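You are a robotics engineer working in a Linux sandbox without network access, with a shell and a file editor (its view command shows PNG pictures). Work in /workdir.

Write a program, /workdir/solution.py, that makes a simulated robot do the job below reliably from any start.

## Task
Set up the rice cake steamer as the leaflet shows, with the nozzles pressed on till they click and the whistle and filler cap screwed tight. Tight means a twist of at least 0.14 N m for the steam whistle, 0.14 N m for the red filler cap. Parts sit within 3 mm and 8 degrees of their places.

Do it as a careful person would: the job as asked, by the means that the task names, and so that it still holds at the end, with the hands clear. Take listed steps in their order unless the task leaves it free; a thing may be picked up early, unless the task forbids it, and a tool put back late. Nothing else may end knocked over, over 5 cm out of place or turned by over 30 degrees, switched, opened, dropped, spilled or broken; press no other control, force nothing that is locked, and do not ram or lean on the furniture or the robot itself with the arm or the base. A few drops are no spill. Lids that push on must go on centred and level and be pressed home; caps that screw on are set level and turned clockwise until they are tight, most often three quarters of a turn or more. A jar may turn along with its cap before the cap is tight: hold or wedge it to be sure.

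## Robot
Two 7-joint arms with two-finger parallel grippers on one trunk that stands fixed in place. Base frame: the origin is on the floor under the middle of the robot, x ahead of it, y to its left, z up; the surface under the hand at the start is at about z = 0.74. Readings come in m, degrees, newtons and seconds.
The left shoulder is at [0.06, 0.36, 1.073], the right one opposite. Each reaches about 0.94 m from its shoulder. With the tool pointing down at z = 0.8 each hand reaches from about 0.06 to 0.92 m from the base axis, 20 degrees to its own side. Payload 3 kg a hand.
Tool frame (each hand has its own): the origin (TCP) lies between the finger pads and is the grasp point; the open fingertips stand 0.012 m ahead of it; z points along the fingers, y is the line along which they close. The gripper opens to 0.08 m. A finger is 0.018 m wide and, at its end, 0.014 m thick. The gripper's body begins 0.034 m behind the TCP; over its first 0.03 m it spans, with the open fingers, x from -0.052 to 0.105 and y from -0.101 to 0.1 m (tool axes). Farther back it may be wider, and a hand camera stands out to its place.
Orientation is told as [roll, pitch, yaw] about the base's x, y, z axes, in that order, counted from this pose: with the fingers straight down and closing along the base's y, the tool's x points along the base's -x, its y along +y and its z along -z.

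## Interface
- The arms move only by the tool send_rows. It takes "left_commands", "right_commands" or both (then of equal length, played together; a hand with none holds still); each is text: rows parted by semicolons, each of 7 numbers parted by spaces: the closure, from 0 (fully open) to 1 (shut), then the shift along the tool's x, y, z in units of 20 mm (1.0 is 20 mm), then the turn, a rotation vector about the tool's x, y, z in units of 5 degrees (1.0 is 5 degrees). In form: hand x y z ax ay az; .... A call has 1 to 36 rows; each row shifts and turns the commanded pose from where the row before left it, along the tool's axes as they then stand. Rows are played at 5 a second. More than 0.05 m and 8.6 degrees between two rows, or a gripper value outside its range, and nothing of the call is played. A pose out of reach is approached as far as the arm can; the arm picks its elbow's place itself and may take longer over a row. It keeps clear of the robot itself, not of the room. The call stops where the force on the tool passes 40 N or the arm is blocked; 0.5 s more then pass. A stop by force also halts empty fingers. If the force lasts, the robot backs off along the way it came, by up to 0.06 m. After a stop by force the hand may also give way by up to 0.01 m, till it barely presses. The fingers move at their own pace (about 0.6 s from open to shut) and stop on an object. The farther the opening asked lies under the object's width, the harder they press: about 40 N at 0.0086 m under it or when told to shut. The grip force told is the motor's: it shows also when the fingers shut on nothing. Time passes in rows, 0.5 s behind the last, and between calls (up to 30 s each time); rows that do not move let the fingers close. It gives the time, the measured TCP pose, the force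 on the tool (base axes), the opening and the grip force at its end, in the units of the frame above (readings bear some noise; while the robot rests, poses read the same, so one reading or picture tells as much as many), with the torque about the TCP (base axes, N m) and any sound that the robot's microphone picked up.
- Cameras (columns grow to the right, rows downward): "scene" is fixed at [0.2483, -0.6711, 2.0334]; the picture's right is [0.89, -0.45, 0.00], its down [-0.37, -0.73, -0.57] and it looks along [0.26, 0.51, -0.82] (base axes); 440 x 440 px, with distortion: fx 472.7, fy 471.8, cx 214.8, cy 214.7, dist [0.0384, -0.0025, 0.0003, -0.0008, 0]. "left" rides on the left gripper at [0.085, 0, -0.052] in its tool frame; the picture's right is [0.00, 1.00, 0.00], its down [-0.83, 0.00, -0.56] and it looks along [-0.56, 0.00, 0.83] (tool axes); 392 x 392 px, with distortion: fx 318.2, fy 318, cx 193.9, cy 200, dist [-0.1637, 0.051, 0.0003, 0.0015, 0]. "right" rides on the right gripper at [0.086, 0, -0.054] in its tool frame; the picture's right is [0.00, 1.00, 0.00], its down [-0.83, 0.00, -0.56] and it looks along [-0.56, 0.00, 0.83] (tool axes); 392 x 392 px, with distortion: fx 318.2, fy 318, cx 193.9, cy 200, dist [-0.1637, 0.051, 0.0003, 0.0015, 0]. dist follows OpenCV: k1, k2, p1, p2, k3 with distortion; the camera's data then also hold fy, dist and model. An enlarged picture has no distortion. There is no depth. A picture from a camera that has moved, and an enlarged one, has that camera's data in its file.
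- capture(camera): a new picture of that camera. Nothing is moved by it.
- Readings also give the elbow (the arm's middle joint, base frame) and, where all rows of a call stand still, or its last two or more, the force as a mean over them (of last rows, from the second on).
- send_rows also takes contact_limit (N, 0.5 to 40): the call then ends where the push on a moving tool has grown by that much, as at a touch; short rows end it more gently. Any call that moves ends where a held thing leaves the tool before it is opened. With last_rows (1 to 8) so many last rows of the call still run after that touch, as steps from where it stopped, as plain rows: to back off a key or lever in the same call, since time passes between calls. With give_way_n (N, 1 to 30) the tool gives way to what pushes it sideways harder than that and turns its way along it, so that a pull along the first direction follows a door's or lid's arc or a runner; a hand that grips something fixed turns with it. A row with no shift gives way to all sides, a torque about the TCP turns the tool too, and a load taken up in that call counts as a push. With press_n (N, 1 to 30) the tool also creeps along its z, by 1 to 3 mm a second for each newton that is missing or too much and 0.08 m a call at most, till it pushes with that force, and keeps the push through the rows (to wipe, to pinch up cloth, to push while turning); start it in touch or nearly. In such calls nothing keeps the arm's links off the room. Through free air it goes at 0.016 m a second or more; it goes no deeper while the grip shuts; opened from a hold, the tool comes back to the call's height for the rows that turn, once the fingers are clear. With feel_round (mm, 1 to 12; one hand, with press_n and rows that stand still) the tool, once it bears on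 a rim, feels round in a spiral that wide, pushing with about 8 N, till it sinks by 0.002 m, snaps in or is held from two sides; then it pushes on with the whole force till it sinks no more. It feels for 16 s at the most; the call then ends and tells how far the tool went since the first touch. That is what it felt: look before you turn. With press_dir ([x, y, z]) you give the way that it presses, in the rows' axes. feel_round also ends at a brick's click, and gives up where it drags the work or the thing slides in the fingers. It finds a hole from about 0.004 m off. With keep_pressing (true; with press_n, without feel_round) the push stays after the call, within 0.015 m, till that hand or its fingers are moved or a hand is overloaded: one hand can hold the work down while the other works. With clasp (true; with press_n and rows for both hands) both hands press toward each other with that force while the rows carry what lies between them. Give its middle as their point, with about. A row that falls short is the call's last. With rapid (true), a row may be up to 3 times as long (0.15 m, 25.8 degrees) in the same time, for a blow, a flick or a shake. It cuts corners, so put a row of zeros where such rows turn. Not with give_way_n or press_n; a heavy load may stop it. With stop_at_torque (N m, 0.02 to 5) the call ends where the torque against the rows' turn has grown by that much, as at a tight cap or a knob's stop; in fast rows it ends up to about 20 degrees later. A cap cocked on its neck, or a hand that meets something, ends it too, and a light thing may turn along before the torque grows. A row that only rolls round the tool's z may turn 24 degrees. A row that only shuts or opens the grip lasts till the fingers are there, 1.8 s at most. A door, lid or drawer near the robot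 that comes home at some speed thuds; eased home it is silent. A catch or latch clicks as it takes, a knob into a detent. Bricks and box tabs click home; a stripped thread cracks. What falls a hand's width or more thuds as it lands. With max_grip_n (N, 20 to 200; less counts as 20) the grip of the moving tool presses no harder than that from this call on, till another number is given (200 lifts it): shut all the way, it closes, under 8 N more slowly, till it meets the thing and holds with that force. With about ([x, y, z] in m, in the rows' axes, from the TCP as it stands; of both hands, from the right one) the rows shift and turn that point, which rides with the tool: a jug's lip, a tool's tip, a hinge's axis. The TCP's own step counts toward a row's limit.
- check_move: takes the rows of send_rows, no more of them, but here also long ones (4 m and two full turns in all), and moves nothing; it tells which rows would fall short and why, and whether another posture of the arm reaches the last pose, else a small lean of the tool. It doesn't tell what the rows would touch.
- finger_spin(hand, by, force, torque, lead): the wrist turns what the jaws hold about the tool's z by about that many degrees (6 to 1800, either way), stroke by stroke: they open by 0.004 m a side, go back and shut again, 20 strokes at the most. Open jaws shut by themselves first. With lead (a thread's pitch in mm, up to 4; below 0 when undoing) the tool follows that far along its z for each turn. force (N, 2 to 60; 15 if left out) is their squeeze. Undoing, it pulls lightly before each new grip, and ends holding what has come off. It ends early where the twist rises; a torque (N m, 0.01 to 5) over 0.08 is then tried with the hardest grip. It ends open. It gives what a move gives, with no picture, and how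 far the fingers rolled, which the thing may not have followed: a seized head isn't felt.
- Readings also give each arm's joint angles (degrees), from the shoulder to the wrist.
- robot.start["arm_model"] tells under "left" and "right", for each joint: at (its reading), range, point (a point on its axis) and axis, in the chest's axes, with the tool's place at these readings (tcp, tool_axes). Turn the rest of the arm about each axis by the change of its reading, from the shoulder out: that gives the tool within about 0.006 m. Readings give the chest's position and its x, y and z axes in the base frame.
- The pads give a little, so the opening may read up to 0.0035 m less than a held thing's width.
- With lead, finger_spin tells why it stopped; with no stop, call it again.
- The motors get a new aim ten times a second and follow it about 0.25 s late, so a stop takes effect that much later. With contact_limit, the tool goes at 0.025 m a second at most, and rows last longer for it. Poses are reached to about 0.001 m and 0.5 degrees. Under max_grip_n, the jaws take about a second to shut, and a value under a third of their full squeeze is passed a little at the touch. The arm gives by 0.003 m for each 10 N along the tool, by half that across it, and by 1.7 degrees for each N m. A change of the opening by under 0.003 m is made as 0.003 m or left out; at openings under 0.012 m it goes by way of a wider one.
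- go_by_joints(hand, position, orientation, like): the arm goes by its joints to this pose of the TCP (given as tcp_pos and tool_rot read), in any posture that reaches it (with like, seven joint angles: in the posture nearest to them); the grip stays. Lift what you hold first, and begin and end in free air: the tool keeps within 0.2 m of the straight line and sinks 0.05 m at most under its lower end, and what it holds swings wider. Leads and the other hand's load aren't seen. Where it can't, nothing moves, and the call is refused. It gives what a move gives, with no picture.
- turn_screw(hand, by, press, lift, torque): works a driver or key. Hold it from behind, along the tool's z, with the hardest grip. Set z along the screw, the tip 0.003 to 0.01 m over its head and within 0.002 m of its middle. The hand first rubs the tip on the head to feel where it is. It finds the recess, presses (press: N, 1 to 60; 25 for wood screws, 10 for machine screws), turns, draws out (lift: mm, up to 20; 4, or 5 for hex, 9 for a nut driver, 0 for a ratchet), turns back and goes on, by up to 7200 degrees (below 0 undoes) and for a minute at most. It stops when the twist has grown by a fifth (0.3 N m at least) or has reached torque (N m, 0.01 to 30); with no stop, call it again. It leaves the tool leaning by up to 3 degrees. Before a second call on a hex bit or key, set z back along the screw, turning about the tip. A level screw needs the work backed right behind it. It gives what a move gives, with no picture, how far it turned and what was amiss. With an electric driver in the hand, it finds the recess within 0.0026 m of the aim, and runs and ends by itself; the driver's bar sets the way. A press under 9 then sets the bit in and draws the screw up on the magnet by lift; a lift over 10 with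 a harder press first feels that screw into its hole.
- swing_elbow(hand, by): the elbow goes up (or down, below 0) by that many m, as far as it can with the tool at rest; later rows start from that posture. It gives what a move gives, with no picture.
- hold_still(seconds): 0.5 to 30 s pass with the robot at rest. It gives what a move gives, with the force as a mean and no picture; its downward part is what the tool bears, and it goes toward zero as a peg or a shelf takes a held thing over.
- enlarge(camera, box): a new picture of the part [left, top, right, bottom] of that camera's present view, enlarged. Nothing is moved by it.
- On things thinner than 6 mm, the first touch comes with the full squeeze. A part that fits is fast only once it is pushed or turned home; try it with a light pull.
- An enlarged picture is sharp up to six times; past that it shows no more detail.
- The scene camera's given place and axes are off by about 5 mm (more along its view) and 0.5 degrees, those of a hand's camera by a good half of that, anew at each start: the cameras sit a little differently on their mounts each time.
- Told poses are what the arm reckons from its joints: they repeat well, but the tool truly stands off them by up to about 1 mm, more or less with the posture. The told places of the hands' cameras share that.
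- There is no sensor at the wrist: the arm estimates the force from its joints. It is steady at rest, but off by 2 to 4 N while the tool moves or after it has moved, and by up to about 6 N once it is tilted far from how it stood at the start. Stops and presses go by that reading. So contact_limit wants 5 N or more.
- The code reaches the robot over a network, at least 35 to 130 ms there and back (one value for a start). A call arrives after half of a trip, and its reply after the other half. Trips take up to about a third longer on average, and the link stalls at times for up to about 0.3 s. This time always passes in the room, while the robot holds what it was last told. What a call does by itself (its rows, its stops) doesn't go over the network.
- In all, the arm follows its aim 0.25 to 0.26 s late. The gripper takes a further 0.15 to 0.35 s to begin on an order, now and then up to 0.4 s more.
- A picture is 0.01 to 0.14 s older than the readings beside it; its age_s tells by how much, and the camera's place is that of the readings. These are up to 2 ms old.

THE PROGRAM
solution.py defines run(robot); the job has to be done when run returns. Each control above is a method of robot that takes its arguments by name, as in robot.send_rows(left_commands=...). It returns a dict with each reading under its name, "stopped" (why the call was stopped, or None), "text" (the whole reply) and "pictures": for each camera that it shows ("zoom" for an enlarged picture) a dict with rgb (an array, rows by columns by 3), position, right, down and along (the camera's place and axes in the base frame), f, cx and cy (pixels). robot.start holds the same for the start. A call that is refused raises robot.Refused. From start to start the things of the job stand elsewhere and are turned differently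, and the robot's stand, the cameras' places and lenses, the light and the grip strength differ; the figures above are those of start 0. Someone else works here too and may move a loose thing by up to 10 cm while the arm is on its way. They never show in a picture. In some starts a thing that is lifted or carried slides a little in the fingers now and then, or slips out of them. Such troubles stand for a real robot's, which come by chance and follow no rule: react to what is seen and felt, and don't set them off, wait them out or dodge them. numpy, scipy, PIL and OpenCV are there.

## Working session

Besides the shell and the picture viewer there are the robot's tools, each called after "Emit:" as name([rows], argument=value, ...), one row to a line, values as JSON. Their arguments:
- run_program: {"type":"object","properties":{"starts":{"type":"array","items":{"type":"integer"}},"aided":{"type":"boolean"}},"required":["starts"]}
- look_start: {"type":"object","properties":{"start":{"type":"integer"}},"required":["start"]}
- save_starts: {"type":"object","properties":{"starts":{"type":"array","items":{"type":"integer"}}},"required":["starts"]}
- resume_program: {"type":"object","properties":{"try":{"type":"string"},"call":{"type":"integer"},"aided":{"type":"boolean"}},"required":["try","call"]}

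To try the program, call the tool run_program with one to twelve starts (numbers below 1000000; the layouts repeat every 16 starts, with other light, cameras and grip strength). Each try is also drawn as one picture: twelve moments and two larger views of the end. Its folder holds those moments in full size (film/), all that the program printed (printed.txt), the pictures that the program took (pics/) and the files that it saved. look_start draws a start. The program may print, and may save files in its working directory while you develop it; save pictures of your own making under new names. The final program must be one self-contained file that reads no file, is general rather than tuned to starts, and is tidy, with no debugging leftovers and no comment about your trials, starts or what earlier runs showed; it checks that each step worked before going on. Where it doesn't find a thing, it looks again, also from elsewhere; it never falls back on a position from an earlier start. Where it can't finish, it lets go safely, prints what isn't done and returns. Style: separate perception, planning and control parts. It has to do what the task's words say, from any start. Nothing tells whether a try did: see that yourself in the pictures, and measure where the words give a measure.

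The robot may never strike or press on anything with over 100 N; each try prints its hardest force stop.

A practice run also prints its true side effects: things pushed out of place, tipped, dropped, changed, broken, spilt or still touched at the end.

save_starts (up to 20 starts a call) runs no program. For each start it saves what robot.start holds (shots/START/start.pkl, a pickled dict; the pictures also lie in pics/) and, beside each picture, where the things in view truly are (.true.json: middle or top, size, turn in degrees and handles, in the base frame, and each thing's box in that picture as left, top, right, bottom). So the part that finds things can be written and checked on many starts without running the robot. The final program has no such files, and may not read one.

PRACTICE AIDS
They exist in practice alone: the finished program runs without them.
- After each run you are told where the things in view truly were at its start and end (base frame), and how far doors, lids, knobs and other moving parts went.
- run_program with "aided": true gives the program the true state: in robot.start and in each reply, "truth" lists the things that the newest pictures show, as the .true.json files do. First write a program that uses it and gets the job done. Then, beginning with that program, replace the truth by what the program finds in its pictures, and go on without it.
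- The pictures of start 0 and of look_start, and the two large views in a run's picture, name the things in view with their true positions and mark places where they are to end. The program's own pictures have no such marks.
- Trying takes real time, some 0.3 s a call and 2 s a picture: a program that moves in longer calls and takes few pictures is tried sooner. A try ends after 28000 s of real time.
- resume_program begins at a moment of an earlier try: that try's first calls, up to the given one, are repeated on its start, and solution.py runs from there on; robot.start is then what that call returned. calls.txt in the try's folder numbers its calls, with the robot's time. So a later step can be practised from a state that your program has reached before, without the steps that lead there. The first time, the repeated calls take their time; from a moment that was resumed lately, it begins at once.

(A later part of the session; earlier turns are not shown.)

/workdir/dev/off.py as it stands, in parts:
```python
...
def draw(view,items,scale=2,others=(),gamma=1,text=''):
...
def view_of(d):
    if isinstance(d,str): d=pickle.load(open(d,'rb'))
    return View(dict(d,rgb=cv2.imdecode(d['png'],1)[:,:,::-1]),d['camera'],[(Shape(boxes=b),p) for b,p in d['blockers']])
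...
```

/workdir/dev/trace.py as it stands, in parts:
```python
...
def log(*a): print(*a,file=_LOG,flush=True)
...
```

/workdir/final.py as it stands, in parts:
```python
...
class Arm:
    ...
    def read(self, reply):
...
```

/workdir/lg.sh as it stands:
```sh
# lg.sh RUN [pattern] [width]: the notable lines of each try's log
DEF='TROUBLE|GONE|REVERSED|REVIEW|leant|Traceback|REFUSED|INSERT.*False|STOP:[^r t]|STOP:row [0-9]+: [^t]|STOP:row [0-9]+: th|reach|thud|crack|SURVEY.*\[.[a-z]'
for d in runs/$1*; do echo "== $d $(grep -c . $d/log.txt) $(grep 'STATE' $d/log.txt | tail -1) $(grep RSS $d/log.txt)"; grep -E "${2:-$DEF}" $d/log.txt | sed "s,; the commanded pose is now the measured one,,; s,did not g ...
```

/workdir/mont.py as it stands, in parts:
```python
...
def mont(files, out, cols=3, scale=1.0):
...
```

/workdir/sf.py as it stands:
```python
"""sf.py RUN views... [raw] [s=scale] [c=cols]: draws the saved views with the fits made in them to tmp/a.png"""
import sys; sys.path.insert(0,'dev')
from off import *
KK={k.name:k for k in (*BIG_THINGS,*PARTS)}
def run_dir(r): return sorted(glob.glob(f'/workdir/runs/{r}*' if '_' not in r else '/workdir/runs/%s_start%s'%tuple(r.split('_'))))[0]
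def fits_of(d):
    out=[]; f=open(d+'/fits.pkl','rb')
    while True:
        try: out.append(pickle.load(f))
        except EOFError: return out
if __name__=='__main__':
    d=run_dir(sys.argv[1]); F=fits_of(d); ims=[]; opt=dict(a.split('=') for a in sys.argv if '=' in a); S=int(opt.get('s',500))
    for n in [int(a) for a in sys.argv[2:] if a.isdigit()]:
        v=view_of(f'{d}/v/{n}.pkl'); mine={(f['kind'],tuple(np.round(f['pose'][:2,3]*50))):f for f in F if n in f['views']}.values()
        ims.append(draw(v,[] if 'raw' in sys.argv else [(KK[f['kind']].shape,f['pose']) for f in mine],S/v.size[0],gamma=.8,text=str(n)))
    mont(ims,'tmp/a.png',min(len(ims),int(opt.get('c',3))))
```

Emit:
run_program(starts=[48,49,50,51,52,53,54,55])

```text
start 48: the program ran to its end; ended at 942 s after 661 calls; force stops 0; side effects: none; picture: runs/021_start48/film.png
truly, at the start (base frame, m): steamer boiler middle [0.535, 0.176, 0.782], turned -2.0 degrees; steamer lid middle [0.755, 0.415, 0.76], turned -90.0 degrees; cake strainer middle [0.495, -0.131, 0.748], turned -65.0 degrees; bamboo mould middle [0.811, -0.265, 0.776], turned -147.0 degrees; cake strainer middle [0.592, -0.286, 0.748], turned 9.0 degrees; bamboo mould middle [0.456, -0.299, 0.776], turned -53.0 degrees; cake strainer middle [0.591, 0.013, 0.748], turned -149.0 degrees; bamboo mould middle [0.442, -0.379, 0.776], turned -153.0 degrees; cake strainer middle [0.59, -0.338, 0.748], turned 70.0 degrees; bamboo mould middle [0.743, -0.235, 0.776], turned -5.0 degrees; cake pusher middle [0.653, -0.283, 0.803], turned -93.0 degrees; steam nozzle middle [0.572, 0.414, 0.749], turned -160.0 degrees; steam nozzle middle [0.783, 0.63, 0.749], turned 122.0 degrees; steam nozzle middle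 [0.641, 0.516, 0.749], turned 113.0 degrees; steam nozzle middle [0.499, 0.581, 0.749], turned -122.0 degrees; steam whistle middle [0.75, -0.132, 0.75], turned 114.0 degrees
truly, at the end (base frame, m): steamer boiler middle [0.535, 0.175, 0.782], turned -2.0 degrees; steamer lid middle [0.535, 0.176, 0.837], turned 178.0 degrees; bamboo mould middle [0.565, 0.207, 0.868], turned 3.0 degrees; bamboo mould middle [0.506, 0.209, 0.868], turned 117.0 degrees; bamboo mould middle [0.445, 0.212, 0.868], turned 176.0 degrees; bamboo mould middle [0.625, 0.204, 0.868], turned -170.0 degrees; cake pusher middle [0.425, 0.143, 0.887], turned 177.0 degrees; steam nozzle middle [0.566, 0.207, 0.837], turned -75.0 degrees; steam nozzle middle [0.446, 0.211, 0.837], turned -1.0 degrees; steam nozzle middle [0.626, 0.205, 0.837], turned 113.0 degrees; steam nozzle middle [0.506, 0.209, 0.837], turned 12.0 degrees; steam whistle middle [0.479, 0.144, 0.858], turned -61.0 degrees; red filler cap middle [0.624, 0.14, 0.835], turned 169.0 degrees
Trouble with the mould: the mould is not where it was.
The steamer is set up.

start 49: the program ran to its end; ended at 1302 s after 793 calls; force stops 0; side effects: none; picture: runs/021_start49/film.png
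truly, at the start (base frame, m): steamer boiler middle [0.731, 0.186, 0.782], turned -70.0 degrees; steamer lid middle [0.841, 0.576, 0.76], turned -177.0 degrees; cake strainer middle [0.871, -0.134, 0.748], turned 83.0 degrees; bamboo mould middle [0.432, 0.071, 0.776], turned -131.0 degrees; cake strainer middle [0.66, -0.066, 0.748], turned 6.0 degrees; bamboo mould middle [0.556, -0.219, 0.776], turned -159.0 degrees; cake strainer middle [0.525, 0.07, 0.748], turned -53.0 degrees; bamboo mould middle [0.647, -0.172, 0.776], turned -170.0 degrees; cake strainer middle [0.791, -0.209, 0.748], turned -134.0 degrees; bamboo mould middle [0.85, -0.057, 0.776], turned -145.0 degrees; cake pusher middle [0.718, -0.254, 0.803], turned -92.0 degrees; steam nozzle middle [0.863, 0.398, 0.749], turned 77.0 degrees; steam nozzle middle [0.48, 0.365, 0.749], turned 165.0 degrees; steam nozzle middle [0.514, 0.266, 0.749], turned -172.0 degrees; steam nozzle middle [0.537, 0.536, 0.749], turned 14.0 degrees; steam whistle middle [0.577, -0.103, 0.75], turned -47.0 degrees
truly, at the end (base frame, m): steamer boiler middle [0.732, 0.187, 0.782], turned -71.0 degrees; steamer lid middle [0.731, 0.187, 0.837], turned 109.0 degrees; bamboo mould middle [0.731, 0.283, 0.868], turned 33.0 degrees; bamboo mould middle [0.771, 0.168, 0.868], turned -136.0 degrees; cake strainer middle [0.79, 0.112, 0.848], turned -94.0 degrees; bamboo mould middle [0.791, 0.112, 0.868], turned -75.0 degrees; bamboo mould middle [0.75, 0.226, 0.868], turned 154.0 degrees; cake pusher middle [0.661, 0.277, 0.887], turned -116.0 degrees; steam nozzle middle [0.732, 0.283, 0.837], turned -9.0 degrees; steam nozzle middle [0.752, 0.226, 0.838], turned -56.0 degrees; steam nozzle middle [0.771, 0.169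, 0.837], turned -28.0 degrees; steam nozzle middle [0.791, 0.112, 0.838], turned 17.0 degrees; steam whistle middle [0.681, 0.228, 0.858], turned -122.0 degrees; red filler cap middle [0.729, 0.091, 0.835], turned 97.0 degrees
Trouble with the mould: the left arm did not get through (stopped in row 4 (left hand): the held thing left the tool; the commanded pose is now the measured one).
The steamer is set up.

start 50: the program ran to its end; ended at 1343 s after 693 calls; force stops 0; side effects: none; picture: runs/021_start50/film.png
truly, at the start (base frame, m): steamer boiler middle [0.585, 0.187, 0.782], turned 92.0 degrees; steamer lid middle [0.699, 0.574, 0.76], turned 149.0 degrees; cake strainer middle [0.839, -0.309, 0.748], turned -36.0 degrees; bamboo mould middle [0.75, 0.043, 0.776], turned -86.0 degrees; cake strainer middle [0.565, -0.228, 0.748], turned -171.0 degrees; bamboo mould middle [0.715, -0.309, 0.776], turned -92.0 degrees; cake strainer middle [0.73, 0.099, 0.748], turned 30.0 degrees; bamboo mould middle [0.397, 0.044, 0.776], turned 115.0 degrees; cake strainer middle [0.488, -0.07, 0.748], turned 27.0 degrees; bamboo mould middle [0.915, -0.277, 0.776], turned -28.0 degrees; cake pusher middle [0.608, -0.23, 0.803], turned -83.0 degrees; steam nozzle middle [0.344, 0.247, 0.749], turned -27.0 degrees; steam nozzle middle [0.718, 0.295, 0.749], turned 27.0 degrees; steam nozzle middle [0.497, 0.387, 0.749], turned 84.0 degrees; steam nozzle middle [0.436, 0.252, 0.749], turned 39.0 degrees; steam whistle middle [0.66, -0.145, 0.75], turned -47.0 degrees
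truly, at the end (base frame, m): steamer boiler middle [0.586, 0.189, 0.782], turned 91.0 degrees; steamer lid middle [0.585, 0.188, 0.837], turned 91.0 degrees; bamboo mould middle [0.616, 0.158, 0.868], turned 105.0 degrees; bamboo mould middle [0.618, 0.097, 0.868], turned 16.0 degrees; cake strainer middle [0.616, 0.218, 0.849], turned -154.0 degrees; bamboo mould middle [0.616, 0.217, 0.868], turned 105.0 degrees; bamboo mould middle [0.614, 0.278, 0.868], turned 20.0 degrees; cake pusher middle [0.548, 0.295, 0.887], turned -172.0 degrees; steam nozzle middle [0.617, 0.158, 0.838], turned 118.0 degrees; steam nozzle middle [0.616, 0.218, 0.838], turned 25.0 degrees; steam whistle middle [0.55, 0.242, 0.858], turned -178.0 degrees; red filler cap middle [0.553, 0.097, 0.835], turned -119.0 degrees
Trouble with the pusher: the pusher does not sit where it should.
The steamer is set up.

start 51: the program ran to its end; ended at 1300 s after 954 calls; force stops 0; side effects: none; picture: runs/021_start51/film.png
truly, at the start (base frame, m): steamer boiler middle [0.55, 0.242, 0.782], turned 31.0 degrees; steamer lid middle [0.724, 0.599, 0.76], turned 86.0 degrees; cake strainer middle [0.52, -0.096, 0.748], turned -62.0 degrees; bamboo mould middle [0.596, 0.044, 0.776], turned -151.0 degrees; cake strainer middle [0.618, -0.105, 0.748], turned -72.0 degrees; bamboo mould middle [0.463, -0.031, 0.776], turned -175.0 degrees; cake strainer middle [0.786, -0.25, 0.748], turned 77.0 degrees; bamboo mould middle [0.564, -0.212, 0.776], turned 109.0 degrees; cake strainer middle [0.508, 0.072, 0.748], turned -117.0 degrees; bamboo mould middle [0.718, -0.341, 0.776], turned -26.0 degrees; cake pusher middle [0.67, -0.215, 0.803], turned -90.0 degrees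; steam nozzle middle [0.583, 0.449, 0.749], turned 164.0 degrees; steam nozzle middle [0.464, 0.56, 0.749], turned -134.0 degrees; steam nozzle middle [0.505, 0.457, 0.749], turned 23.0 degrees; steam nozzle middle [0.549, 0.534, 0.749], turned 74.0 degrees; steam whistle middle [0.817, 0.094, 0.75], turned 97.0 degrees
truly, at the end (base frame, m): steamer boiler middle [0.551, 0.242, 0.782], turned 31.0 degrees; steamer lid middle [0.55, 0.243, 0.837], turned -149.0 degrees; bamboo mould middle [0.456, 0.223, 0.868], turned -177.0 degrees; bamboo mould middle [0.611, 0.316, 0.868], turned -24.0 degrees; bamboo mould middle [0.56, 0.285, 0.868], turned 95.0 degrees; bamboo mould middle [0.508, 0.254, 0.868], turned 128.0 degrees; cake pusher middle [0.477, 0.156, 0.887], turned 14.0 degrees; steam nozzle middle [0.611, 0.317, 0.837], turned -149.0 degrees; steam nozzle middle [0.457, 0.224, 0.837], turned 168.0 degrees; steam nozzle middle [0.508, 0.255, 0.837], turned 113.0 degrees; steam nozzle middle [0.559, 0.286, 0.837], turned -45.0 degrees; steam whistle middle [0.521, 0.185, 0.858], turned -43.0 degrees; red filler cap middle [0.644, 0.261, 0.835], turned -40.0 degrees
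Trouble with the filler cap: the filler cap is not where it was.
Trouble with the filler cap: the filler cap cannot be set in as it is held.
Trouble with the mould: the left arm did not get through (stopped in row 5 (left hand): the held thing left the tool; the commanded pose is now the measured one).
The steamer is set up.

start 52: the program ran to its end; ended at 888 s after 584 calls; force stops 0; side effects: none; picture: runs/021_start52/film.png
truly, at the start (base frame, m): steamer boiler middle [0.519, -0.042, 0.782], turned 158.0 degrees; steamer lid middle [0.845, 0.401, 0.76], turned -65.0 degrees; cake strainer middle [0.628, -0.512, 0.748], turned -72.0 degrees; bamboo mould middle [0.753, -0.116, 0.776], turned -172.0 degrees; cake strainer middle [0.731, -0.424, 0.748], turned -89.0 degrees; bamboo mould middle [0.554, -0.41, 0.776], turned -59.0 degrees; cake strainer middle [0.853, -0.298, 0.748], turned -95.0 degrees; bamboo mould middle [0.762, -0.479, 0.776], turned -153.0 degrees; cake strainer middle [0.746, -0.202, 0.748], turned 6.0 degrees; bamboo mould middle [0.531, -0.274, 0.776], turned -80.0 degrees; cake pusher middle [0.654, -0.408, 0.803], turned -94.0 degrees; steam nozzle middle [0.797, 0.023, 0.749], turned -29.0 degrees; steam nozzle middle [0.67, 0.226, 0.749], turned -175.0 degrees; steam nozzle middle [0.591, 0.421, 0.749], turned -9.0 degrees; steam nozzle middle [0.41, 0.291, 0.749], turned 46.0 degrees; steam whistle middle [0.465, -0.192, 0.75], turned -177.0 degrees
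truly, at the end (base frame, m): steamer boiler middle [0.521, -0.042, 0.782], turned 158.0 degrees; steamer lid middle [0.52, -0.041, 0.837], turned -22.0 degrees; bamboo mould middle [0.48, -0.058, 0.868], turned 47.0 degrees; bamboo mould middle [0.535, -0.081, 0.868], turned -126.0 degrees; bamboo mould middle [0.424, -0.036, 0.868], turned 170.0 degrees; bamboo mould middle [0.59, -0.104, 0.868], turned -33.0 degrees; cake pusher middle [0.633, -0.049, 0.887], turned -125.0 degrees; steam nozzle middle [0.592, -0.105, 0.837], turned -36.0 degrees; steam nozzle middle [0.425, -0.037, 0.837], turned -122.0 degrees; steam nozzle middle [0.48, -0.06, 0.838], turned -80.0 degrees; steam nozzle middle [0.536, -0.082, 0.838], turned -67.0 degrees; steam whistle middle [0.584, -0.03, 0.858], turned 82.0 degrees; red filler cap middle [0.449, 0.023, 0.835], turned 172.0 degrees
The steamer is set up.

start 53: the program ran to its end; ended at 1028 s after 729 calls; force stops 0; side effects: none; picture: runs/021_start53/film.png
truly, at the start (base frame, m): steamer boiler middle [0.608, 0.193, 0.782], turned -77.0 degrees; steamer lid middle [0.721, 0.623, 0.76], turned 108.0 degrees; cake strainer middle [0.732, -0.146, 0.748], turned -102.0 degrees; bamboo mould middle [0.804, -0.17, 0.776], turned -165.0 degrees; cake strainer middle [0.48, 0.104, 0.748], turned 89.0 degrees; bamboo mould middle [0.4, -0.048, 0.776], turned 171.0 degrees; cake strainer middle [0.745, 0.107, 0.748], turned 118.0 degrees; bamboo mould middle [0.605, -0.074, 0.776], turned -177.0 degrees; cake strainer middle [0.629, -0.243, 0.748], turned 33.0 degrees; bamboo mould middle [0.595, -0.018, 0.776], turned -177.0 degrees; cake pusher middle [0.67, -0.215, 0.803], turned -90.0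 degrees; steam nozzle middle [0.707, 0.409, 0.749], turned 28.0 degrees; steam nozzle middle [0.425, 0.179, 0.749], turned -116.0 degrees; steam nozzle middle [0.564, 0.617, 0.749], turned -116.0 degrees; steam nozzle middle [0.543, 0.44, 0.749], turned -30.0 degrees; steam whistle middle [0.745, 0.181, 0.75], turned 169.0 degrees
truly, at the end (base frame, m): steamer boiler middle [0.608, 0.194, 0.782], turned -77.0 degrees; steamer lid middle [0.607, 0.194, 0.837], turned 103.0 degrees; bamboo mould middle [0.618, 0.29, 0.868], turned -89.0 degrees; cake strainer middle [0.659, 0.115, 0.848], turned -168.0 degrees; bamboo mould middle [0.631, 0.231, 0.868], turned 155.0 degrees; cake strainer middle [0.617, 0.289, 0.848], turned -176.0 degrees; bamboo mould middle [0.645, 0.173, 0.868], turned -135.0 degrees; bamboo mould middle [0.658, 0.114, 0.868], turned 92.0 degrees; cake pusher middle [0.548, 0.291, 0.887], turned -167.0 degrees; steam nozzle middle [0.659, 0.114, 0.837], turned 146.0 degrees; steam nozzle middle [0.618, 0.289, 0.837], turned 106.0 degrees; steam nozzle middle [0.646, 0.173, 0.837], turned 32.0 degrees; steam nozzle middle [0.632, 0.231, 0.837], turned -107.0 degrees; steam whistle middle [0.562, 0.24, 0.858], turned 90.0 degrees; red filler cap middle [0.596, 0.099, 0.835], turned -125.0 degrees
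Trouble with the strainer: the strainer is not where it was.
Trouble with the strainer: the strainer is not where it was.
The steamer is set up.

start 54: the program ran to its end; ended at 1034 s after 673 calls; force stops 0; side effects: none; picture: runs/021_start54/film.png
truly, at the start (base frame, m): steamer boiler middle [0.497, 0.022, 0.782], turned -2.0 degrees; steamer lid middle [0.763, 0.305, 0.76], turned -88.0 degrees; cake strainer middle [0.763, -0.184, 0.749], turned -143.0 degrees; bamboo mould middle [0.529, -0.188, 0.776], turned -25.0 degrees; cake strainer middle [0.536, -0.334, 0.748], turned 163.0 degrees; bamboo mould middle [0.576, -0.269, 0.776], turned -172.0 degrees; cake strainer middle [0.534, -0.387, 0.748], turned 80.0 degrees; bamboo mould middle [0.541, -0.116, 0.776], turned -167.0 degrees; cake strainer middle [0.718, -0.412, 0.748], turned 174.0 degrees; bamboo mould middle [0.53, -0.473, 0.776], turned 17.0 degrees; cake pusher middle [0.67, -0.365, 0.803], turned -90.0 degrees; steam nozzle middle [0.765, 0.089, 0.749], turned 7.0 degrees; steam nozzle middle [0.606, 0.239, 0.749], turned -16.0 degrees; steam nozzle middle [0.453, 0.214, 0.749], turned 3.0 degrees; steam nozzle middle [0.58, 0.497, 0.749], turned -63.0 degrees; steam whistle middle [0.787, -0.244, 0.75], turned 161.0 degrees
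truly, at the end (base frame, m): steamer boiler middle [0.497, 0.021, 0.782], turned -2.0 degrees; steamer lid middle [0.497, 0.021, 0.837], turned 178.0 degrees; bamboo mould middle [0.469, 0.055, 0.868], turned -159.0 degrees; bamboo mould middle [0.528, 0.051, 0.868], turned 110.0 degrees; bamboo mould middle [0.589, 0.05, 0.868], turned 85.0 degrees; bamboo mould middle [0.408, 0.057, 0.868], turned 105.0 degrees; cake pusher middle [0.388, -0.011, 0.887], turned 151.0 degrees; steam nozzle middle [0.409, 0.057, 0.838], turned -102.0 degrees; steam nozzle middle [0.589, 0.049, 0.837], turned -153.0 degrees; steam nozzle middle [0.529, 0.052, 0.837], turned -14.0 degrees; steam nozzle middle [0.469, 0.054, 0.838], turned -95.0 degrees; steam whistle middle [0.441, -0.011, 0.858], turned -76.0 degrees; red filler cap middle [0.586, -0.016, 0.835], turned 149.0 degrees
Trouble with the nozzle: the left arm did not get through (stopped in row 5 (left hand): the held thing left the tool; the commanded pose is now the measured one).
The steamer is set up.

start 55: the program ran to its end; ended at 1066 s after 668 calls; force stops 0; side effects: none; picture: runs/021_start55/film.png
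truly, at the start (base frame, m): steamer boiler middle [0.637, 0.097, 0.782], turned -87.0 degrees; steamer lid middle [0.816, 0.493, 0.76], turned -164.0 degrees; cake strainer middle [0.802, 0.09, 0.748], turned 72.0 degrees; bamboo mould middle [0.742, -0.127, 0.776], turned 166.0 degrees; cake strainer middle [0.476, -0.284, 0.748], turned 153.0 degrees; bamboo mould middle [0.399, 0.01, 0.776], turned 178.0 degrees; cake strainer middle [0.75, -0.058, 0.748], turned 129.0 degrees; bamboo mould middle [0.473, -0.033, 0.776], turned 96.0 degrees; cake strainer middle [0.622, -0.414, 0.748], turned 67.0 degrees; bamboo mould middle [0.553, -0.347, 0.776], turned 87.0 degrees; cake pusher middle [0.673, -0.351, 0.803], turned -89.0 degrees; steam nozzle middle [0.519, 0.154, 0.749], turned -78.0 degrees; steam nozzle middle [0.51, 0.606, 0.749], turned 103.0 degrees; steam nozzle middle [0.511, 0.342, 0.749], turned 54.0 degrees; steam nozzle middle [0.689, 0.305, 0.749], turned -94.0 degrees; steam whistle middle [0.498, 0.082, 0.75], turned 120.0 degrees
truly, at the end (base frame, m): steamer boiler middle [0.637, 0.097, 0.782], turned -87.0 degrees; steamer lid middle [0.636, 0.097, 0.837], turned -87.0 degrees; cake strainer middle [0.605, 0.065, 0.848], turned -121.0 degrees; cake strainer middle [0.609, 0.005, 0.849], turned 51.0 degrees; cake pusher middle [0.679, -0.009, 0.887], turned -10.0 degrees; steam nozzle middle [0.609, 0.005, 0.838], turned -46.0 degrees; steam nozzle middle [0.606, 0.065, 0.837], turned -169.0 degrees; steam nozzle middle [0.6, 0.185, 0.837], turned -70.0 degrees; red filler cap middle [0.665, 0.188, 0.835], turned -174.0 degrees
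Trouble with the nozzle: the nozzle is not where it was.
The steamer is set up.
```

View /workdir/runs/021_start55/film.png

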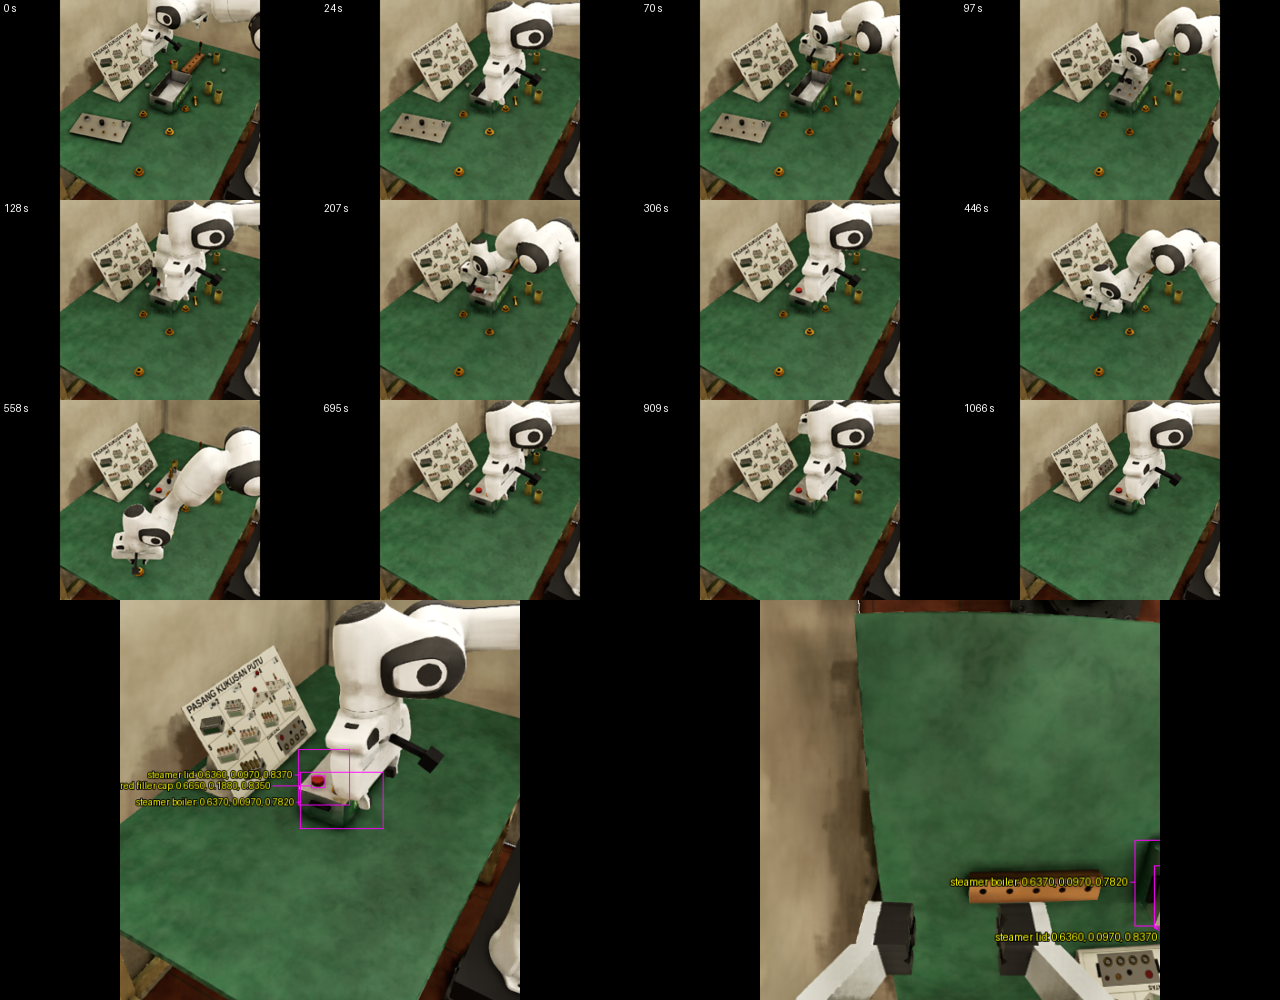

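```bash
cd /workdir; bash lg.sh 021; ls runs/021_start55 runs/021_start55/film
```

```text
== runs/021_start48 590 STATE 661 end cpu 93 real 1254 RSS 260
TROUBLE do the mould is not where it was
SURVEY 84 91 missing [] changed ['mould [749.2 -292.3 776.0] t0']
== runs/021_start49 711 STATE 793 end cpu 177 real 1732 RSS 252
  #561 t992 send l n18 [522.3 81.2 864.8] [0.1, 0.0, -68.6] F [0.4, -0.2, -0.8] w0.0/33 STOP:row 4: the held thing left the tool
TROUBLE do the left arm did not get through (stopped in row 4 (left hand): the held thing left the tool)
SURVEY 102 109 missing [] changed ['mould [476.0 133.8 759.0] t90']
== runs/021_start50 621 STATE 693 end cpu 107 real 1742 RSS 267
TROUBLE do the pusher does not sit where it should
== runs/021_start51 783 STATE 954 end cpu 175 real 1661 RSS 355
TROUBLE do the filler cap is not where it was
SURVEY 20 27 missing [] changed ['filler cap [776.2 -76.0 747.1] t0']
TROUBLE do the filler cap cannot be set in as it is held
  #698 t964 send l n5 [595.8 44.9 835.0] [0.1, 0.1, -4.1] F [-1.6, -0.7, -1.4] w0.0/25 STOP:row 5: the held thing left the tool
TROUBLE do the left arm did not get through (stopped in row 5 (left hand): the held thing left the tool)
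SURVEY 140 147 missing [] changed ['mould [564.0 75.9 759.0] t90']
== runs/021_start52 545 STATE 584 end cpu 86 real 1229 RSS 247
== runs/021_start53 623 STATE 729 end cpu 167 real 1388 RSS 275
TROUBLE do the strainer is not where it was
== runs/021_start54 602 STATE 673 end cpu 107 real 1369 RSS 261
  #333 t564 send l n36 [730.3 86.5 805.4] [-0.1, 0.2, 6.1] F [-2.5, -1.0, -0.7] w0.0/24 STOP:row 5: the held thing left the tool
TROUBLE do the left arm did not get through (stopped in row 5 (left hand): the held thing left the tool)
SURVEY 57 64 missing [] changed ['nozzle [747.7 87.2 749.2] t0']
  #525 t816 send r n5 press_n=9 feel_round=4 [409.1 59.1 861.7] [-0.5, 39.9, 102.8] F [1.1, -0.3, 1.6] w24.4/34 STOP:row 5: it sank and bears again, or is held from two sides the right tool went since the first touch: [0
== runs/021_start55 595 STATE 668 end cpu 163 real 1449 RSS 261
TROUBLE do the nozzle is not where it was
SURVEY 41 48 missing [] changed ['nozzle [719.9 346.4 749.2] t0']
runs/021_start55:
calls.txt
film
film.png
fits.pkl
log.txt
pics
printed.txt
solution.py
v

runs/021_start55/film:
00_0s.png
01_24s.png
02_70s.png
03_97s.png
04_128s.png
05_207s.png
06_306s.png
07_446s.png
08_558s.png
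09_695s.png
10_909s.png
11_1066s.png
```

```bash
cd /workdir && cat sv.py; tail -22 runs/021_start55/log.txt | cut -c1-150
```

```text
"""sv.py RUN_START firstview views...: draws the things of that survey into the views"""
from sf import *
ims=[]
for a in [a for a in sys.argv[1:] if ':' in a]:
    r,first,vs=a.split(':'); d=run_dir(r); T=pickle.load(open(f'{d}/v/survey_{first}.pkl','rb'))
    for n in vs.split(','):
        v=view_of(f'{d}/v/{n}.pkl'); ims.append(draw(v,[(KK[k].shape,p) for k,p in T],520/v.size[0],text=r+' '+n))
mont(ims,'tmp/a.png',3)
  #647 t1036 send r n2 [677.1 -9.0 990.7] [-0.3, 0.7, 168.0] F [-0.4, 0.9, 0.2] w17.7/38 
  #648 t1037 send r n4 contact_limit=8 [677.3 -8.7 978.1] [-0.3, 0.7, 168.0] F [-1.2, 1.2, 1.4] w17.7/38 
  #649 t1038 send r n3 contact_limit=8 [676.4 -9.1 969.8] [-0.3, 0.7, 168.0] F [-1.7, 1.5, 0.7] w17.7/38 
  #650 t1042 send r n15 contact_limit=6 [677.0 -8.7 936.4] [-0.3, 0.7, 168.0] F [-1.2, 2.0, 1.1] w17.7/38 STOP:row 15: touch
INSERT pusher True [0.0 0.5 -0.1](0.2 -0.1 -0.0) lean1
  #651 t1043 send r n2 [677.0 -8.7 936.3] [-0.3, 0.7, 168.0] F [-1.2, 1.9, 0.8] w27.8/0 
  #652 t1045 send r n4 [677.2 -8.9 996.6] [-0.3, 0.7, 168.0] F [-1.4, 2.3, 0.1] w27.8/0 
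    seated check_seat True pusher [128] s0.82 n136 [1.1 -0.0 0.9](-0.1 0.9 -0.0)
  #654 t1050 send r n24 [360.5 -400.6 1170.6] [-0.1, 10.1, 0.2] F [-0.2, 1.9, -0.4] w27.8/0 
  #655 t1052 go_b r n1 [359.9 -400.7 1170.2] [0.0, 10.1, 0.3] F [-1.0, 2.0, 0.6] w27.8/0  from [-15 -40   6 138   2  91 -11] to [ -7 -40   0 139  -1  
  #656 t1056 send l n20 [618.4 60.7 1085.6] [0.0, 20.0, -117.1] F [0.7, 0.9, 0.9] w79.8/0 
  #657 t1058 go_b l n1 [618.3 61.1 1086.1] [0.0, 19.9, -117.1] F [1.4, 0.4, 0.9] w79.8/0  from [ 12  17  24  96 -27  73 -72] to [ 37  15  -4  96 -19  
    locate lid [129] s0.86 n276 [-0.2 0.2 0.4](-0.2 -0.0 0.3)
    seated review True mould [130] s0.98 n250 [-0.8 -0.2 0.9](0.1 0.1 -0.0)
    seated review True mould [131] s1.00 n234 [-0.8 0.0 1.0](-0.0 0.0 0.0)
    seated review True mould [132] s0.99 n242 [-0.9 0.5 1.1](0.2 -0.0 -0.0)
    seated review True mould [133] s0.98 n274 [-1.3 0.9 1.3](0.7 0.1 0.0)
    seated review True pusher [134] s0.94 n126 [0.5 0.5 1.0](-0.6 -0.2 0.0)
  #667 t1064 send l n20 [359.6 500.4 1170.6] [0.1, 10.2, 0.2] F [1.7, 0.1, 2.1] w79.8/0 
  #668 t1066 go_b l n1 [360.0 500.5 1169.8] [0.1, 10.2, 0.0] F [-0.4, -0.5, 2.7] w79.8/0  from [  4 -38 -20 135 -14  91  -9] to [-22 -35   0 136  -4  
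STATE 668 end cpu 163 real 1449
RSS 261
```

```bash
cd /workdir && cat > endv.py <<'EOF'
"""endv.py RUN: the last view of the whole steamer in each try (traced runs)"""
from sf import *
import re
ims=[]
for d in sorted(glob.glob('runs/'+sys.argv[1]+'*')):
    n=re.findall(r'locate lid \[(\d+)\]',open(d+'/log.txt').read())[-1]
    v=view_of(f'{d}/v/{n}.pkl'); ims.append(draw(v,[],400/v.size[0],text=d[5:]))
mont(ims,'tmp/a.png',4)
EOF
python3 endv.py 021; grep -h TWIST runs/021*/log.txt | awk '{print $NF}' | tr '\n' ' '; echo; for d in runs/021*; do echo $d $(grep -c 'snap\|click' $d/log.txt); done
```

```text
0.05 0.31 0.02 0.28 -0.08 0.05 -0.09 0.21 -0.19 0.09 -0.06 0.17 0.09 0.37 0.04 0.20 0.09 0.33 -0.00 0.27 0.08 0.27 0.02 0.30 -0.04 0.28 -0.00 0.28 0.03 0.32 0.13 0.34 -0.20 0.08 -0.18 0.02 
runs/021_start48 4
runs/021_start49 4
runs/021_start50 4
runs/021_start51 4
runs/021_start52 4
runs/021_start53 4
runs/021_start54 4
runs/021_start55 4
```

View /workdir/tmp/a.png

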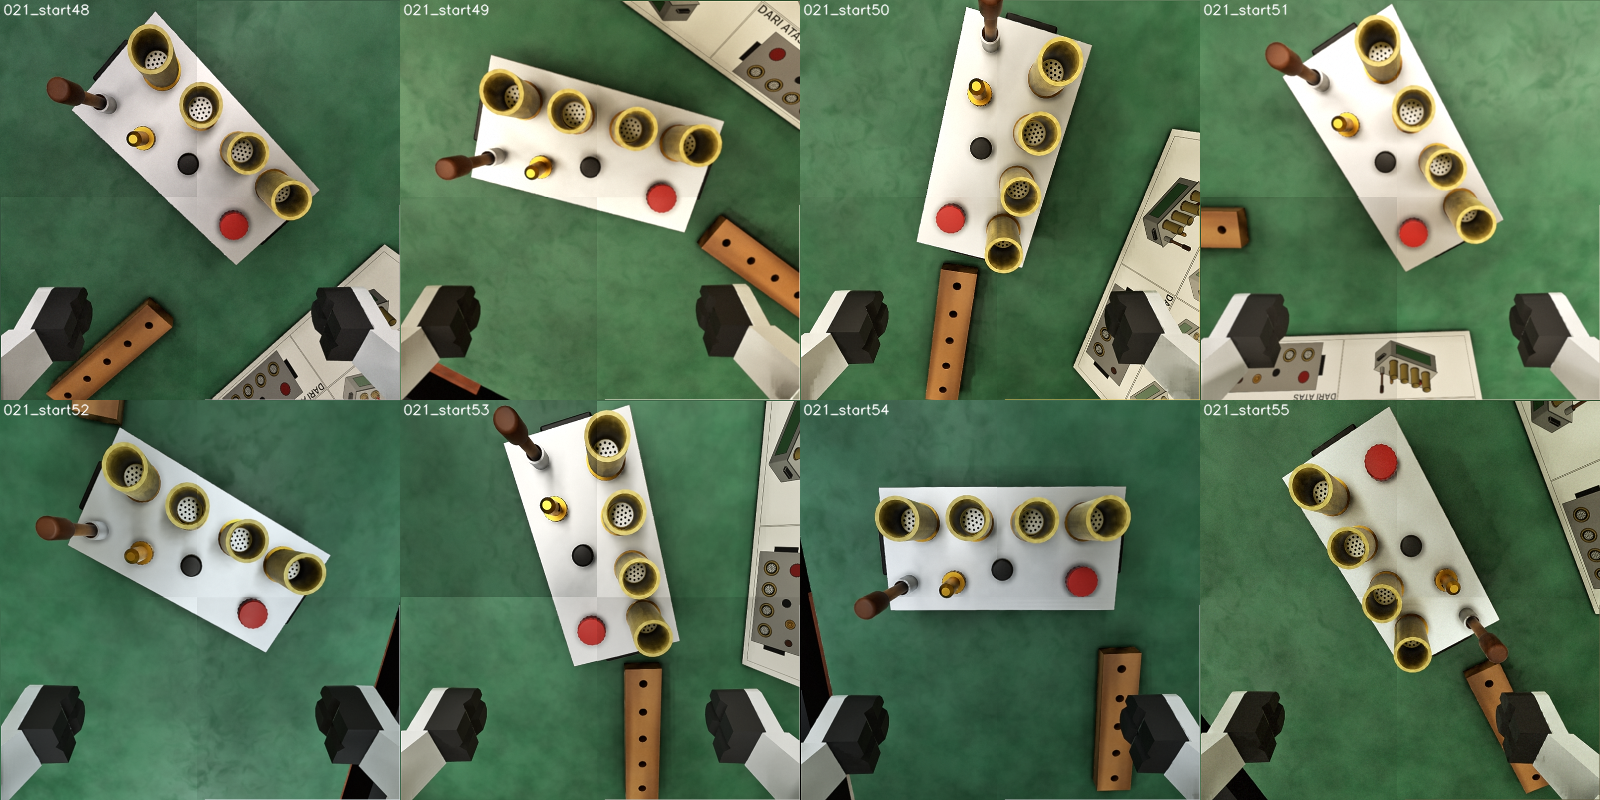

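```bash
cd /workdir; grep -n -B14 'TROUBLE' runs/021_start53/log.txt | cut -c1-170; echo ======; grep -n -B26 'cannot be set in' runs/021_start51/log.txt | cut -c1-170; echo =====; grep -n -B12 -A2 'TROUBLE' runs/021_start50/log.txt | cut -c1-170
```

```text
331-  #377 t588 send r n5 [644.2 172.6 919.3] [0.0, 8.3, -167.1] F [-1.1, -0.1, 0.0] w34.3/0 
332-    seated check_seat True strainer [69] s0.80 n79 [-0.3 -0.2 1.8](0.5 0.1 0.0)
333-STATE 378 strainer 2 cpu 80 real 844
334-  #379 t601 send r n29 [360.3 -399.8 1171.4] [-0.2, 10.2, -0.2] F [-1.8, 0.5, 0.5] w34.3/0 
335-  #380 t602 go_b r n1 [360.1 -399.6 1170.4] [-0.1, 10.3, -0.1] F [-3.0, -0.1, 1.2] w34.3/0  from [  8 -40 -11 138  -7  92   1] to [ -6 -39   0 138  -1  91  -6] [360.2
336-  #381 t606 send l n15 [744.2 106.9 917.8] [0.0, -0.1, 29.8] F [-0.2, -2.4, 0.6] w35.7/0 
337-  #382 t608 go_b l n1 [744.7 107.0 917.7] [-0.2, 0.1, 29.8] F [-0.1, -1.3, -1.1] w35.7/0  from [  7  42  17  79 -14  59  57] to [20 41  0 80  0 58 49] [744.6 107.2 91
338-PLAN strainer [745.1 106.5 748.5] t0 mount left lean20 op35 c4.3/7.3
339-  #387 t612 send l n4 [745.5 107.1 818.0] [0.0, 19.9, 30.2] F [1.0, -1.2, -1.1] w35.7/0 
340-  #388 t613 send l n2 [745.6 107.0 818.2] [0.0, 19.9, 30.2] F [1.0, -1.3, -1.0] w35.7/0 
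341-    locate strainer [71] s1.00 n116 [-0.2 0.2 -0.3](-0.0 0.1 -0.0)
342-  #390 t614 send l n2 [746.1 107.0 798.8] [0.0, 19.9, 30.2] F [1.1, -1.7, 0.3] w35.7/0 
343-  #391 t617 send l n10 contact_limit=8 [745.6 107.3 757.8] [0.0, 19.9, 30.2] F [0.5, -1.6, -0.4] w35.7/0 
344-    locate strainer [72] s0.00 n0 [0.0 0.0 0.0](0.0 0.0 0.0)
345:TROUBLE do the strainer is not where it was
--
404-  #482 t722 send r n4 [632.0 230.7 919.1] [-0.5, -20.0, 28.2] F [-1.7, -0.7, 0.7] w34.0/0 
405-    seated check_seat True strainer [94] s0.99 n112 [0.1 -0.0 1.0](0.0 -0.2 0.0)
406-STATE 483 strainer 3 cpu 121 real 1012
407-  #484 t729 send r n18 [360.8 -401.3 1167.6] [0.3, 9.9, -0.1] F [-2.4, 1.8, 0.9] w34.0/0 
408-  #485 t731 go_b r n1 [360.6 -401.1 1168.1] [0.2, 10.0, 0.1] F [-0.8, -1.8, 0.5] w34.0/0  from [ 23 -44 -22 138 -13  92   8] to [ -7 -40   0 139  -1  90  -7] [360.7 -
409-  #486 t734 send l n15 [744.8 105.3 919.0] [0.0, -0.1, 29.6] F [0.6, -0.9, -0.3] w79.8/0 
410-  #487 t736 go_b l n1 [744.9 105.0 919.0] [-0.2, 0.1, 29.7] F [2.3, -1.2, -0.9] w79.8/0  from [  6  43  18  79 -14  59  57] to [20 41  0 79  0 58 50] [745.1 105.7 918
411-PLAN strainer [744.7 106.3 748.5] t0 mount left lean20 op35 c5.8/8.8
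412-  #492 t741 send l n4 [745.5 107.7 818.1] [0.1, 19.9, 29.7] F [1.5, -1.9, -0.9] w79.8/0 
413-  #493 t742 send l n2 [745.4 107.5 818.2] [0.1, 19.9, 30.1] F [1.2, -1.7, -0.9] w35.0/0 
414-    locate strainer [96] s1.00 n117 [0.3 0.5 -0.1](-0.1 0.0 0.0)
415-  #495 t744 send l n2 [746.2 107.4 798.4] [0.1, 19.9, 30.1] F [1.9, -2.7, 0.5] w35.0/0 
416-  #496 t746 send l n10 contact_limit=8 [745.7 107.3 758.1] [0.1, 19.9, 30.1] F [2.6, -1.5, 0.6] w35.0/0 
417-    locate strainer [97] s0.00 n0 [0.0 0.0 0.0](0.0 0.0 0.0)
418:TROUBLE do the strainer is not where it was
======
86-    seated review False filler cap [29] s0.16 n132 [0.2 2.0 0.0](-0.0 -0.0 -0.0)
87-    seated review False whistle [30] s0.08 n186 [-1.7 1.4 -0.2](6.1 2.6 134.8)
88-    seated review False nozzle [31] s0.06 n325 [-0.3 -0.6 -0.1](0.0 -0.0 0.0)
89-    seated review False nozzle [32] s0.05 n321 [1.1 3.0 0.1](-0.4 0.2 0.0)
90-    seated review False nozzle [33] s0.05 n312 [-1.0 -2.5 -0.0](0.2 -0.1 -0.0)
91-    seated review False nozzle [34] s0.05 n322 [-0.9 -0.3 0.0](0.0 -0.2 0.0)
92-    seated review False pusher [35] s0.06 n107 [-0.2 -0.6 0.1](-0.1 -0.6 0.0)
93-  #180 t176 send l n10 [359.9 500.0 1169.7] [0.1, 10.1, 0.2] F [0.4, -0.2, -0.7] w79.9/0 
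94-  #181 t177 go_b l n1 [360.3 499.6 1169.4] [0.1, 10.1, 0.2] F [-0.3, -0.2, -1.9] w79.9/0  from [ -3 -36 -14 135 -11  89 -13] to [-22 -35   0 136  -4  88 -21] [360.0 50
95-STATE 181 filler cap 0 cpu 34 real 233
96-  #182 t185 send l n32 [774.5 -75.3 916.6] [0.2, 15.9, 150.0] F [0.1, 0.2, 0.2] w79.9/0 
97-  #183 t186 go_b l n1 [774.9 -75.3 916.5] [0.0, 16.0, 149.9] F [0.5, 1.7, -0.1] w79.9/0  from [  21   59   18   55  -19   51 -171] to [  30   57    2   56   -3   50 -1
98-PLAN filler cap [776.1 -76.9 753.6] t26 mount right lean8 op43 c2.8/7.1
99-  #188 t195 send l n32 [359.2 499.9 1170.6] [-0.1, 10.1, 0.0] F [0.5, 1.7, -0.3] w79.9/0 
100-  #189 t196 go_b l n1 [359.6 499.8 1170.0] [-0.2, 10.3, -0.2] F [0.9, 0.3, -1.5] w79.9/0  from [ -2 -36 -15 135 -11  90 -13] to [-22 -35   0 135  -3  88 -22] [359.6 4
101-  #190 t200 send r n18 [778.5 -77.9 821.0] [-0.1, 8.2, -30.6] F [-0.3, 1.3, 1.6] w79.9/0 
102-  #191 t202 send r n2 [778.5 -78.0 820.9] [-0.1, 8.2, -30.6] F [-0.4, 1.3, 1.6] w43.0/0 
103-    locate filler cap [37] s0.94 n154 [-1.3 0.4 -5.0](23.9 -23.7 130.8)
104-  #193 t203 send r n2 [775.9 -77.4 800.9] [-0.1, 8.2, -30.6] F [-0.6, 2.3, 0.9] w43.0/0 
105-  #194 t206 send r n10 contact_limit=8 [775.7 -78.0 760.9] [-0.1, 8.2, -30.6] F [-1.5, 2.3, 2.5] w43.0/0 
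106-    locate filler cap [38] s0.92 n150 [-0.3 0.2 -0.5](-0.0 -0.7 1.3)
107-    locate filler cap [37, 38] s0.92 n294 [0.3 -0.2 -1.0](-0.1 -1.2 1.2)
108-  #196 t207 send r n2 contact_limit=8 [775.8 -78.0 761.0] [-0.1, 8.2, -30.6] F [-1.4, 2.3, 2.5] w43.0/0 
109-  #197 t209 send r n2 [776.3 -77.5 760.9] [-0.2, 7.7, -30.6] F [-1.2, 2.2, 1.2] w31.4/43 
110-  #198 t210 send r n5 [775.5 -77.6 790.3] [-0.2, 7.8, -30.6] F [-1.4, 2.5, -0.4] w31.4/44 
111-    locate_held filler cap [39] s0.92 n118 [-1.5 0.0 6.2](-0.1 -24.0 0.0)
112:TROUBLE do the filler cap cannot be set in as it is held
=====
543-    locate_held pusher [109] s0.96 n145 [0.3 0.0 0.8](-0.0 -0.6 -0.0)
544-  #585 t1242 send l n33 [554.6 292.0 998.7] [-0.1, 8.6, -13.9] F [2.6, 1.8, -1.0] w17.5/44 
545-    locate_held pusher [110] s0.87 n146 [0.2 0.0 -0.2](-0.0 -0.2 -0.0)
546-    locate lid [110] s0.91 n188 [0.6 0.3 1.5](-0.1 0.1 -0.0)
547-  #587 t1244 send l n3 [548.8 294.0 990.7] [-0.1, 8.6, -13.9] F [1.9, 0.4, -0.1] w17.5/44 
548-  #588 t1245 send l n4 contact_limit=8 [549.4 295.0 976.9] [-0.5, 9.1, -13.9] F [-0.6, 2.0, -0.8] w17.5/44 
549-  #589 t1246 send l n3 contact_limit=8 [549.0 294.7 968.7] [-0.1, 8.9, -13.8] F [0.1, 3.7, -2.0] w17.5/44 
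550-  #590 t1250 send l n14 contact_limit=6 [549.7 293.4 935.3] [-0.1, 8.9, -13.9] F [1.1, 2.4, -1.5] w17.5/44 STOP:row 14: touch
551-INSERT pusher True [0.3 -0.9 -1.0](0.1 -0.1 -0.0) lean9
552-  #591 t1251 send l n2 [549.7 293.5 935.3] [-0.1, 8.8, -13.9] F [1.0, 2.5, -1.5] w27.5/0 
553-  #592 t1252 send l n5 [549.6 293.8 995.6] [-0.1, 8.8, -13.9] F [2.7, 1.2, -0.8] w27.5/0 
554-    seated check_seat False pusher [111] s0.93 n121 [-0.2 0.2 0.3](-0.3 -2.0 -0.0)
555:TROUBLE do the pusher does not sit where it should
556-  #594 t1254 send l n5 [549.8 293.7 1055.1] [-0.1, 8.8, -13.8] F [0.2, 2.5, -0.7] w27.5/0 
557-STATE 594 stock cpu 96 real 1631
```

```bash
cd /workdir && cat sm.py sf.py; grep -h TWIST runs/021*/log.txt | cut -c1-140
```

```text
"""sm.py RUN_START:view,view ... [raw] [s=] [c=]: like sf.py, over several tries"""
from sf import *
opt=dict(a.split('=') for a in sys.argv if '=' in a); S=int(opt.get('s',400)); ims=[]
for a in sys.argv[1:]:
    if ':' in a:
        r,vs=a.split(':'); d=run_dir(r); F=fits_of(d)
        for n in map(int,vs.split(',')):
            v=view_of(f'{d}/v/{n}.pkl'); mine={(f['kind'],tuple(np.round(f['pose'][:2,3]*50))):f for f in F if n in f['views']}.values()
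            oth=[(KK[k].shape,p) for f in list(mine)[:1] for k,p in f['others']] if len(mine)==1 else ()
            ims.append(draw(v,[] if 'raw' in sys.argv else [(KK[f['kind']].shape,f['pose']) for f in mine],S/v.size[0],oth,gamma=.8,text=f'{r} {n}'))
mont(ims,'tmp/a.png',min(len(ims),int(opt.get('c',4))))
"""sf.py RUN views... [raw] [s=scale] [c=cols]: draws the saved views with the fits made in them to tmp/a.png"""
import sys; sys.path.insert(0,'dev')
from off import *
KK={k.name:k for k in (*BIG_THINGS,*PARTS)}
def run_dir(r): return sorted(glob.glob(f'/workdir/runs/{r}*' if '_' not in r else '/workdir/runs/%s_start%s'%tuple(r.split('_'))))[0]
def fits_of(d):
    out=[]; f=open(d+'/fits.pkl','rb')
    while True:
        try: out.append(pickle.load(f))
        except EOFError: return out
if __name__=='__main__':
    d=run_dir(sys.argv[1]); F=fits_of(d); ims=[]; opt=dict(a.split('=') for a in sys.argv if '=' in a); S=int(opt.get('s',500))
    for n in [int(a) for a in sys.argv[2:] if a.isdigit()]:
        v=view_of(f'{d}/v/{n}.pkl'); mine={(f['kind'],tuple(np.round(f['pose'][:2,3]*50))):f for f in F if n in f['views']}.values()
        ims.append(draw(v,[] if 'raw' in sys.argv else [(KK[f['kind']].shape,f['pose']) for f in mine],S/v.size[0],gamma=.8,text=str(n)))
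    mont(ims,'tmp/a.png',min(len(ims),int(opt.get('c',3))))
TWIST [ 0.1  -0.07  0.07  0.1 ] mean 0.05
TWIST [0.33 0.34 0.14 0.2  0.21 0.15 0.18 0.23 0.37 0.38 0.37] mean 0.31
TWIST [-0.03 -0.01  0.    0.1 ] mean 0.02
TWIST [0.26 0.26 0.25 0.2  0.29 0.27 0.21 0.15 0.36 0.3  0.39] mean 0.28
TWIST [-0.06 -0.11 -0.17  0.02] mean -0.08
TWIST [ 0.12  0.06  0.21  0.11 -0.05  0.05  0.13  0.05  0.02 -0.02  0.04  0.17] mean 0.05
TWIST [-0.04 -0.19 -0.16  0.02] mean -0.09
TWIST [0.18 0.23 0.21 0.09 0.19 0.19 0.36] mean 0.21
TWIST [-0.15 -0.25 -0.15 -0.21] mean -0.19
TWIST [-0.07  0.09  0.23  0.07  0.11] mean 0.09
TWIST [-0.03 -0.02  0.   -0.19] mean -0.06
TWIST [ 0.1  -0.03  0.04  0.23  0.29  0.34] mean 0.17
TWIST [0.03 0.2  0.02 0.12] mean 0.09
TWIST [0.16 0.17 0.31 0.39 0.51 0.47] mean 0.37
TWIST [ 0.04 -0.06  0.17  0.  ] mean 0.04
TWIST [0.34 0.15 0.29 0.35 0.29 0.21 0.33 0.35 0.33 0.18 0.05 0.11] mean 0.20
TWIST [0.06 0.12 0.11 0.06] mean 0.09
TWIST [0.41 0.23 0.32 0.18 0.39 0.29 0.28 0.26 0.34 0.43 0.3  0.32] mean 0.33
TWIST [-0.08 -0.01  0.05  0.03] mean -0.00
TWIST [0.35 0.13 0.07 0.35 0.31 0.32 0.28] mean 0.27
TWIST [ 0.1   0.06 -0.03  0.18] mean 0.08
TWIST [0.3  0.31 0.3  0.19 0.21 0.2  0.25 0.15 0.22 0.27 0.36 0.35] mean 0.27
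TWIST [ 0.03  0.04 -0.03  0.05] mean 0.02
TWIST [0.18 0.2  0.3  0.3  0.22 0.16 0.38 0.38 0.35] mean 0.30
TWIST [ 0.04 -0.07 -0.13 -0.02] mean -0.04
TWIST [0.15 0.21 0.14 0.2  0.28 0.31 0.46] mean 0.28
TWIST [ 0.    0.    0.05 -0.06] mean -0.00
TWIST [0.2  0.27 0.3  0.32 0.32] mean 0.28
TWIST [ 0.08 -0.02  0.13 -0.08] mean 0.03
TWIST [0.17 0.28 0.31 0.53] mean 0.32
TWIST [0.13 0.03 0.12 0.24] mean 0.13
TWIST [0.33 0.38 0.3  0.38 0.25 0.38 0.43 0.31 0.22 0.24 0.46 0.48] mean 0.34
TWIST [-0.28 -0.03 -0.15 -0.33] mean -0.20
TWIST [-0.06  0.07  0.06  0.05  0.06  0.17] mean 0.08
TWIST [-0.27 -0.13 -0.18 -0.15] mean -0.18
TWIST [-0.07  0.02 -0.04  0.04  0.09  0.09  0.1  -0.04  0.09  0.17 -0.09 -0.05] mean 0.02
```

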